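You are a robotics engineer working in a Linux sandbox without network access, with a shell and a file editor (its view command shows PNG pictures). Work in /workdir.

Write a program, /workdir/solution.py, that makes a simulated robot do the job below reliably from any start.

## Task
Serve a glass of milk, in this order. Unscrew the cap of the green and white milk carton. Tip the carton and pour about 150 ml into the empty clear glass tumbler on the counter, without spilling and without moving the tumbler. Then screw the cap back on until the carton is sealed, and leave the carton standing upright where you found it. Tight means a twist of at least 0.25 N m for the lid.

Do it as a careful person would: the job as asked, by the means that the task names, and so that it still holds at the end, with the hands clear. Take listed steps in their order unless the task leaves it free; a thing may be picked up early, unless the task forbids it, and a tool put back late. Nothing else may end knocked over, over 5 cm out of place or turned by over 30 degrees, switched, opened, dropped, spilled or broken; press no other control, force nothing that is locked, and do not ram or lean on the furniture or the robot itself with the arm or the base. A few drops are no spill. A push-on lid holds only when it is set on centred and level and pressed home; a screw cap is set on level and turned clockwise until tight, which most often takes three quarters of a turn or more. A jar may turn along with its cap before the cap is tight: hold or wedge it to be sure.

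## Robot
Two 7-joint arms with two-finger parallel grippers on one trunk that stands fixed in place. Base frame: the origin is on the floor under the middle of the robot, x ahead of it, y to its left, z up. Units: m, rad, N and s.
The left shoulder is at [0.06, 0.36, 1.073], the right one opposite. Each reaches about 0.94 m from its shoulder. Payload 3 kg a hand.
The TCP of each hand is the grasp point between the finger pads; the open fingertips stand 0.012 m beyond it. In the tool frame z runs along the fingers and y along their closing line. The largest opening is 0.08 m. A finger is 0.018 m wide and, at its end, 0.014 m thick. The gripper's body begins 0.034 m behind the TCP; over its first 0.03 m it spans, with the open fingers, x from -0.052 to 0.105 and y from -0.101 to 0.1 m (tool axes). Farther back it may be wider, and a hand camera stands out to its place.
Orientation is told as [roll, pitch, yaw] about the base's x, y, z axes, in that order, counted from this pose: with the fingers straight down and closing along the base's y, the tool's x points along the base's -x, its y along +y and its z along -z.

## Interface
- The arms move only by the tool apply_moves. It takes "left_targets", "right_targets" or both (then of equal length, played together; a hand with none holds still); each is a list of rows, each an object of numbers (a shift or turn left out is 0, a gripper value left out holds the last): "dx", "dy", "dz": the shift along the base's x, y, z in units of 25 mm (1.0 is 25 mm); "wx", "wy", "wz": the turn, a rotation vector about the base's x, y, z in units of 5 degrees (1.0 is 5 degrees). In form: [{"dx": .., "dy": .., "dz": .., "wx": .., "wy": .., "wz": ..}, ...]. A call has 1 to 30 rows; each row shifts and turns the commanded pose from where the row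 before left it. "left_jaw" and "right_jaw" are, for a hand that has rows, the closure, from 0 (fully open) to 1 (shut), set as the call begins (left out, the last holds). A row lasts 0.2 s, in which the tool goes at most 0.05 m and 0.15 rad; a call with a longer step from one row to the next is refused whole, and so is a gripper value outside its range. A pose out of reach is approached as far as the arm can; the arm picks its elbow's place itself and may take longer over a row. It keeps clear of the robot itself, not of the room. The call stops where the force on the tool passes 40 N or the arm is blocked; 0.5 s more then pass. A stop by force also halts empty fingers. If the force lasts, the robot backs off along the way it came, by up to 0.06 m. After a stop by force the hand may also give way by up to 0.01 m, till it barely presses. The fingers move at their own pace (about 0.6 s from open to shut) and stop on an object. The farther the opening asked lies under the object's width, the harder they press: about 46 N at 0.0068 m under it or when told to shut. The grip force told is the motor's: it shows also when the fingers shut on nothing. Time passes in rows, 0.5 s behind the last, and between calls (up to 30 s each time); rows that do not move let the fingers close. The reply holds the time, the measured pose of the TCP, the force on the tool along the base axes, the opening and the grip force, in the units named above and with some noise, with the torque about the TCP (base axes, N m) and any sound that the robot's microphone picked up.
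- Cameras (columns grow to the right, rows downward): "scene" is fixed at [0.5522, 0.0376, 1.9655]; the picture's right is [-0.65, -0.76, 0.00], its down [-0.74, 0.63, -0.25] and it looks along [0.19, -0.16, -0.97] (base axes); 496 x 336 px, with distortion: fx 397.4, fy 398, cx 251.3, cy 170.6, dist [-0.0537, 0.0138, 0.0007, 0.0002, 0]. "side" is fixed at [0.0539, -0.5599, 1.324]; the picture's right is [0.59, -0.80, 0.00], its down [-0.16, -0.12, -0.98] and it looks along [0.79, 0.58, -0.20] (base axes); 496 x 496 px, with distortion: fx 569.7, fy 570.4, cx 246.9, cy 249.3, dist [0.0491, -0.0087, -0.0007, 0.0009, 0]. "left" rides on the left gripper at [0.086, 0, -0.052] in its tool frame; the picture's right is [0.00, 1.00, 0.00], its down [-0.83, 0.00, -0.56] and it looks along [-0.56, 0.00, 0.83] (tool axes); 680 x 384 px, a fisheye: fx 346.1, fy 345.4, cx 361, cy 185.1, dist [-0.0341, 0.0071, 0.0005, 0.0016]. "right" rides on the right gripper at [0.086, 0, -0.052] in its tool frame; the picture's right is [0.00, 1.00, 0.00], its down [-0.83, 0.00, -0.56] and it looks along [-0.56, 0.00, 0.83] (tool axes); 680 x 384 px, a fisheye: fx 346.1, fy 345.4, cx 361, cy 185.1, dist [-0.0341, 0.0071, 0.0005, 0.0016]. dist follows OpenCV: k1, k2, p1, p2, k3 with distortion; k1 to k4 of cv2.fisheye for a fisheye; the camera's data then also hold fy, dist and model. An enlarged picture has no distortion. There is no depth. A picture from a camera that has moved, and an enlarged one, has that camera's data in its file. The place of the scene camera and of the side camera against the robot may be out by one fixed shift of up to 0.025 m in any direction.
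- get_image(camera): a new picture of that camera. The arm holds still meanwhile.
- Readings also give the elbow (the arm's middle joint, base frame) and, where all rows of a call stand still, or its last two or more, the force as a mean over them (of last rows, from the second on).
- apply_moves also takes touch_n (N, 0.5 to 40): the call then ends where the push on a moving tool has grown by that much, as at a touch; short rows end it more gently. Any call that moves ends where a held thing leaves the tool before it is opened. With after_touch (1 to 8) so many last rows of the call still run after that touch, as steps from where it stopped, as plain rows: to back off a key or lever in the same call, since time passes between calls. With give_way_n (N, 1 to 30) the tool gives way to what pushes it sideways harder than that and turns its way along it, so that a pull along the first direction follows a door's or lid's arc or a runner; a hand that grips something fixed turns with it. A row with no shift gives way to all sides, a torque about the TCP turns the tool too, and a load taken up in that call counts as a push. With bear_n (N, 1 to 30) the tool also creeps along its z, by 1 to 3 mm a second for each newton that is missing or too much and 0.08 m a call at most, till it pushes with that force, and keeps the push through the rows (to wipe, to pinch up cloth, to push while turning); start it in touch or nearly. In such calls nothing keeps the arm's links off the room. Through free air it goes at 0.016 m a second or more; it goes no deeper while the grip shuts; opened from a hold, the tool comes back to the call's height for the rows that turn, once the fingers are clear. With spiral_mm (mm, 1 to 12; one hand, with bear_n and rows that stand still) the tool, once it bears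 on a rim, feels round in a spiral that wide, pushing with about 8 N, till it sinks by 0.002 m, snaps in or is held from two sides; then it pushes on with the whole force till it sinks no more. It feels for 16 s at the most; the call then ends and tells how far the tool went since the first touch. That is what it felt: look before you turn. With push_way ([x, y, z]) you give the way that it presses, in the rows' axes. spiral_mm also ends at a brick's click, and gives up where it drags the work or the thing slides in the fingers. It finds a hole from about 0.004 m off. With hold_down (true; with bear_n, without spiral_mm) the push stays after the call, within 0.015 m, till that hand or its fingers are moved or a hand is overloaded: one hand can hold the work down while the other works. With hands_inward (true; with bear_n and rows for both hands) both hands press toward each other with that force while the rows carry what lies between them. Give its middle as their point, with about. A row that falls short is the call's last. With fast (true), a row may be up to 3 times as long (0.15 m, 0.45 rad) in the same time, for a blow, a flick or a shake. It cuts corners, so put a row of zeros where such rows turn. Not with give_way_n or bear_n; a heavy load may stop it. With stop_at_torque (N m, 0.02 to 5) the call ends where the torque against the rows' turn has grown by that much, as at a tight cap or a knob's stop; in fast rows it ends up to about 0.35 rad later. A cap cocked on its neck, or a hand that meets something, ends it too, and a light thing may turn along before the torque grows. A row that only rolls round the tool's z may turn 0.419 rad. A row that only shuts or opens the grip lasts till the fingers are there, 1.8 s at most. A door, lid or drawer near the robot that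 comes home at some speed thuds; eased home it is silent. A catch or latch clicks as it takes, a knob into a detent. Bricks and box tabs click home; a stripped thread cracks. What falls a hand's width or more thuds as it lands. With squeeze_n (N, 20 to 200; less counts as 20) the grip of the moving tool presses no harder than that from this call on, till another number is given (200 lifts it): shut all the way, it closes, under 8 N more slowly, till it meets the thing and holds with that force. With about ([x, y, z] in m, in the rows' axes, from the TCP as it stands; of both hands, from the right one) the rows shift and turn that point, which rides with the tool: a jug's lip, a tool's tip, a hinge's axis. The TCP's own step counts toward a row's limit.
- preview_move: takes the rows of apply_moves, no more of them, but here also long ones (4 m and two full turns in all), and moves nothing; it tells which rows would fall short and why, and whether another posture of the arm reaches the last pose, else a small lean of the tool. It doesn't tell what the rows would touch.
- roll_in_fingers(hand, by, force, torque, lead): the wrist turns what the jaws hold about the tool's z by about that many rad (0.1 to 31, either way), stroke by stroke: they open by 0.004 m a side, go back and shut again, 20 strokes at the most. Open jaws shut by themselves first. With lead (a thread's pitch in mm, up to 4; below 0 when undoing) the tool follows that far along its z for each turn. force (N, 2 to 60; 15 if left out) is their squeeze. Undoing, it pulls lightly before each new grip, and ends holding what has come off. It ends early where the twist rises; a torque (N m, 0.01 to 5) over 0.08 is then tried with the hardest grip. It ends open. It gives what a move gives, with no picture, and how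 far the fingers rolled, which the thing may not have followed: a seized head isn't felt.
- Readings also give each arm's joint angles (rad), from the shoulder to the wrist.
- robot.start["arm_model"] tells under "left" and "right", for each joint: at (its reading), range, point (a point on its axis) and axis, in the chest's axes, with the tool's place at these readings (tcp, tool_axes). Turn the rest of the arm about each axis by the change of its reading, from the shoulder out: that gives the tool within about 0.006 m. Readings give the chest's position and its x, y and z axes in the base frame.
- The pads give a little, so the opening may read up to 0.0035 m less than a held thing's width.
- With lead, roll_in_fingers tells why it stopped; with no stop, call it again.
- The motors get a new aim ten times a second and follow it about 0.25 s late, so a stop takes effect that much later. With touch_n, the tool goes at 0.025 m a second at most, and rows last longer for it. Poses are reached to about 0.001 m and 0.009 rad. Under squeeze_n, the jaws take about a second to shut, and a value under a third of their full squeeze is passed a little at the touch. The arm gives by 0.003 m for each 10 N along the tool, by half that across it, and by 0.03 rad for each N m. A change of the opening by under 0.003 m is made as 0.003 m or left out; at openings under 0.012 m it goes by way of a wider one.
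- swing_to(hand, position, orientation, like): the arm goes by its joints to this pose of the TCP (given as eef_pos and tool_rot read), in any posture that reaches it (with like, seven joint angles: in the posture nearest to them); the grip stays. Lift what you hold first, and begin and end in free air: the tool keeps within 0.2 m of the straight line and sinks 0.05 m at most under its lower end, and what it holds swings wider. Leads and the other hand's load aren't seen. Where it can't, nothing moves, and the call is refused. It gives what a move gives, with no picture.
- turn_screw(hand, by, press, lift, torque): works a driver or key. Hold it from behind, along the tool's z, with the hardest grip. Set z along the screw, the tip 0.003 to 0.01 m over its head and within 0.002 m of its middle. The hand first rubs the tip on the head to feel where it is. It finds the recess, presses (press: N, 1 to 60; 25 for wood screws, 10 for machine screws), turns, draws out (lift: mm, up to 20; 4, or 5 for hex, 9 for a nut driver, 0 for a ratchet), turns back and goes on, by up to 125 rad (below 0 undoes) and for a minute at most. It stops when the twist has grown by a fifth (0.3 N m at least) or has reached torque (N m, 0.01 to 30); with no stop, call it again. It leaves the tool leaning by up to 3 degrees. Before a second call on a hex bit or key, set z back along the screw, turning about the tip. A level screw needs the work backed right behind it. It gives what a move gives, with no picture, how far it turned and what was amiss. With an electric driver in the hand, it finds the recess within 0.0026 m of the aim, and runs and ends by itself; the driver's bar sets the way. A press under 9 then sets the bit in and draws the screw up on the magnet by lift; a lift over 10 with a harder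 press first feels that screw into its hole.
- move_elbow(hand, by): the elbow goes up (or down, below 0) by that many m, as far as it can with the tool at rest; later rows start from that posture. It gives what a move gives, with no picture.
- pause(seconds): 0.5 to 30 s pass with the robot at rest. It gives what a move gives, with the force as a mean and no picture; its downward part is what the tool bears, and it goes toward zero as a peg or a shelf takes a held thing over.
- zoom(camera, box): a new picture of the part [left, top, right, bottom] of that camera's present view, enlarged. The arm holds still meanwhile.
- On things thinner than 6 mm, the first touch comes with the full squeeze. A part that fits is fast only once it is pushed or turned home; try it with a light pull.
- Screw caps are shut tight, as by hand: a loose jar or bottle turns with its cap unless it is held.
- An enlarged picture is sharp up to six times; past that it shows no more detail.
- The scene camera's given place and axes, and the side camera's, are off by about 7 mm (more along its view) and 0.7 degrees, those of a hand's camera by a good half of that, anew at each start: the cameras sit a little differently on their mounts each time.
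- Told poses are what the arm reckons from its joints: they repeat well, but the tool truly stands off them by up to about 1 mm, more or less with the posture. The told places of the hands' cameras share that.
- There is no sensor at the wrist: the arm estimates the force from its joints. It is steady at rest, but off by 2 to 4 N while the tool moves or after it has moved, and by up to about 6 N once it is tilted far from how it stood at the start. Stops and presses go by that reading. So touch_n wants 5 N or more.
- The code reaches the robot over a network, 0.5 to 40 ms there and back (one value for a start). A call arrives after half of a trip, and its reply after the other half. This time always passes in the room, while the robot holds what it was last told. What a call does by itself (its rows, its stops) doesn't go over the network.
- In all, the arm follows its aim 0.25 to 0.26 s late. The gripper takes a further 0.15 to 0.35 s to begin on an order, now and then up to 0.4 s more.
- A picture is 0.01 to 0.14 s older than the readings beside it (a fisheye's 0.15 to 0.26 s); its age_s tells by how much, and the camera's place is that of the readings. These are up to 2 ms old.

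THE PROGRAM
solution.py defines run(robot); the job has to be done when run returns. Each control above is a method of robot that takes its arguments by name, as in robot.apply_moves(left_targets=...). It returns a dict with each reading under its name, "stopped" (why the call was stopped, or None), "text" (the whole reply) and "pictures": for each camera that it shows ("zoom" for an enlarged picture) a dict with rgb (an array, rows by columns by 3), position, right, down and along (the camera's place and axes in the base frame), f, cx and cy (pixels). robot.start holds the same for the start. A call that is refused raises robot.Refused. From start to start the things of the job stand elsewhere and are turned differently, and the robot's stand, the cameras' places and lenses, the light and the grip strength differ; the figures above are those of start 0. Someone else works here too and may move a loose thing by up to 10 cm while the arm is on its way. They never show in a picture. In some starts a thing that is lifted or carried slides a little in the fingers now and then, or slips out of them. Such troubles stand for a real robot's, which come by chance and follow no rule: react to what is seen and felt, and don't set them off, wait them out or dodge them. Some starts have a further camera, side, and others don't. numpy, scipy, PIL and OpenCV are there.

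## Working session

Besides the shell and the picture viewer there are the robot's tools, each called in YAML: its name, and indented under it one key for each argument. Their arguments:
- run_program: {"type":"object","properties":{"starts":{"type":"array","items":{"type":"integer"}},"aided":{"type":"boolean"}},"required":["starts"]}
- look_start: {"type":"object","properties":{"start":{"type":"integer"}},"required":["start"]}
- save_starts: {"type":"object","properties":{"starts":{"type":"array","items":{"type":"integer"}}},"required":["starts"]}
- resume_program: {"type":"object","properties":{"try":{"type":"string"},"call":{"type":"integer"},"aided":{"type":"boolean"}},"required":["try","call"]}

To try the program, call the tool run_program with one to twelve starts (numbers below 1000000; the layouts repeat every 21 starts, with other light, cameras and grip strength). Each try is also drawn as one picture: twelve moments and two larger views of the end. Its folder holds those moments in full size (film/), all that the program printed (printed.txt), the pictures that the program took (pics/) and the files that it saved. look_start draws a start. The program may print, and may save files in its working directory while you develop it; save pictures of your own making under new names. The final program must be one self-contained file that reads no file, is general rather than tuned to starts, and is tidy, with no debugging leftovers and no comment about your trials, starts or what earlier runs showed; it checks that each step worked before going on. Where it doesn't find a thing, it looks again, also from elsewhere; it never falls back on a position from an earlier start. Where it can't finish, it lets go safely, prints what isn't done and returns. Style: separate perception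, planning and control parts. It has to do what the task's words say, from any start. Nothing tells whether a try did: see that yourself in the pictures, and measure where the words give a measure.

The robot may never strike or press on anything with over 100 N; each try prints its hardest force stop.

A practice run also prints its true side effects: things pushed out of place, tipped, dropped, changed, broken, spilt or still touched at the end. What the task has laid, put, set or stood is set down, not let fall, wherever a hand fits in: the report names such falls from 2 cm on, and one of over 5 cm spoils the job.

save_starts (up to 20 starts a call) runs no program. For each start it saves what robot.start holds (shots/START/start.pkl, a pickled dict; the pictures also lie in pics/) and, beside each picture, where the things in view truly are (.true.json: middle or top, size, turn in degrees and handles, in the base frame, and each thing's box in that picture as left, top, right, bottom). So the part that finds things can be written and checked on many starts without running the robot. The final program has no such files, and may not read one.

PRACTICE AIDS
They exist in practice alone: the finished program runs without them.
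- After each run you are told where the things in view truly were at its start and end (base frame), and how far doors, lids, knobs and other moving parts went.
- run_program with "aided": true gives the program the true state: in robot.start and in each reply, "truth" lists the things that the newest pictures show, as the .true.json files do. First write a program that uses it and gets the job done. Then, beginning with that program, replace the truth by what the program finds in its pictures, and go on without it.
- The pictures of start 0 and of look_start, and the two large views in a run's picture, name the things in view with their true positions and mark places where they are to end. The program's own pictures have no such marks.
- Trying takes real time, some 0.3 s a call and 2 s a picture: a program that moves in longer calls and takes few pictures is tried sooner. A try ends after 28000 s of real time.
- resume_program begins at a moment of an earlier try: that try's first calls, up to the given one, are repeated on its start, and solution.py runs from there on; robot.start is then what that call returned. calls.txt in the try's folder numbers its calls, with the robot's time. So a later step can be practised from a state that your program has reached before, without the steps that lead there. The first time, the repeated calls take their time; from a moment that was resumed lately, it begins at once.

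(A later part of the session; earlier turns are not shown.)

View /workdir/v/slips_053.png

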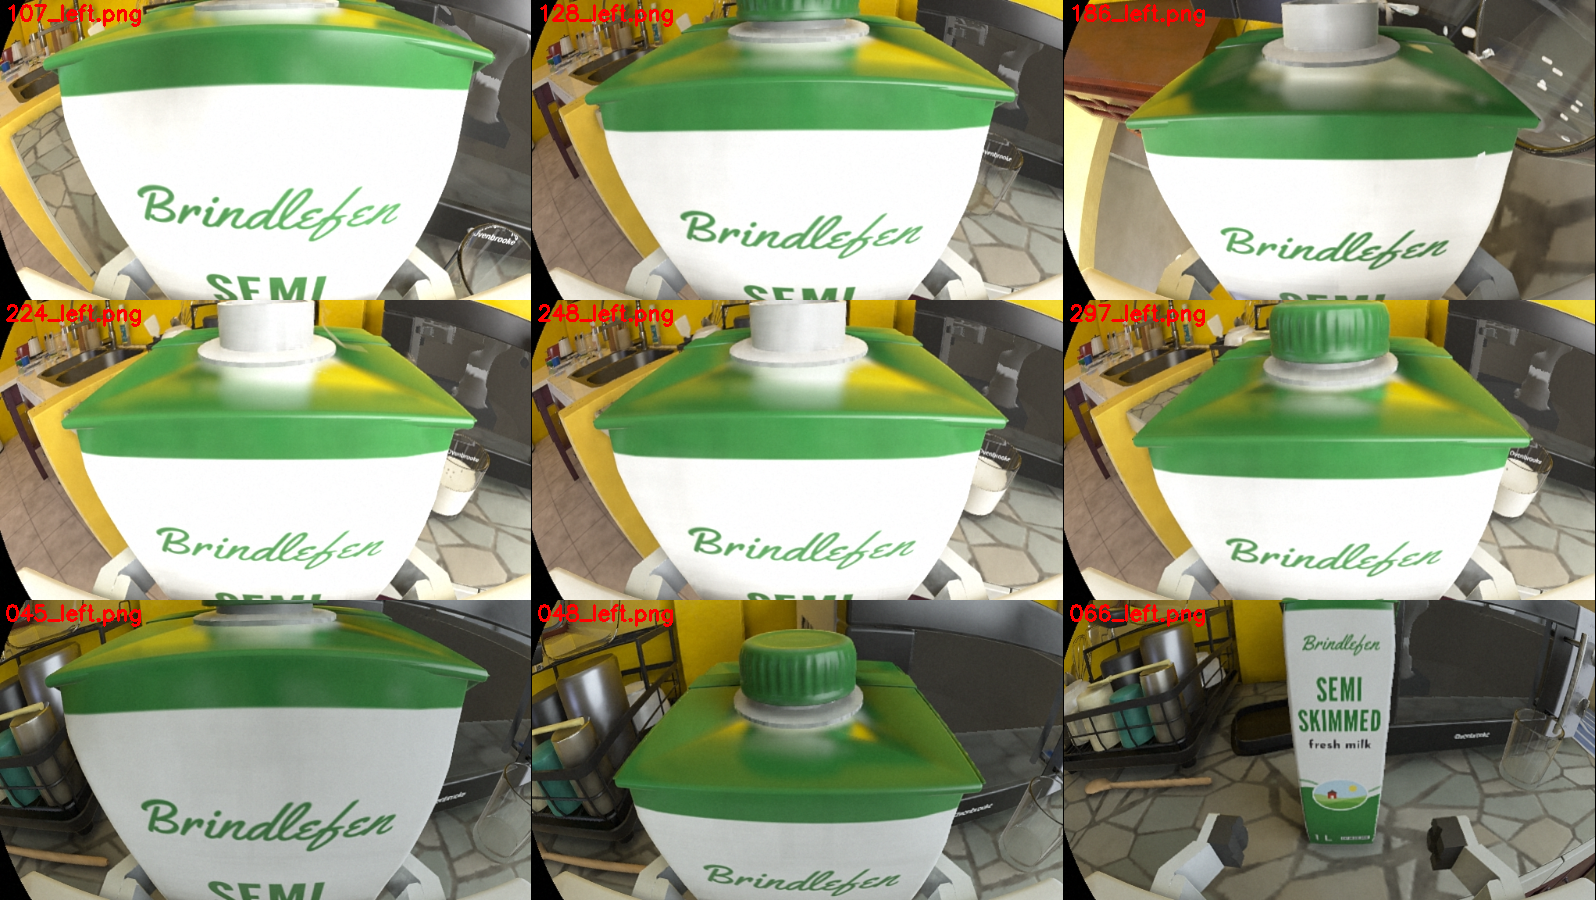

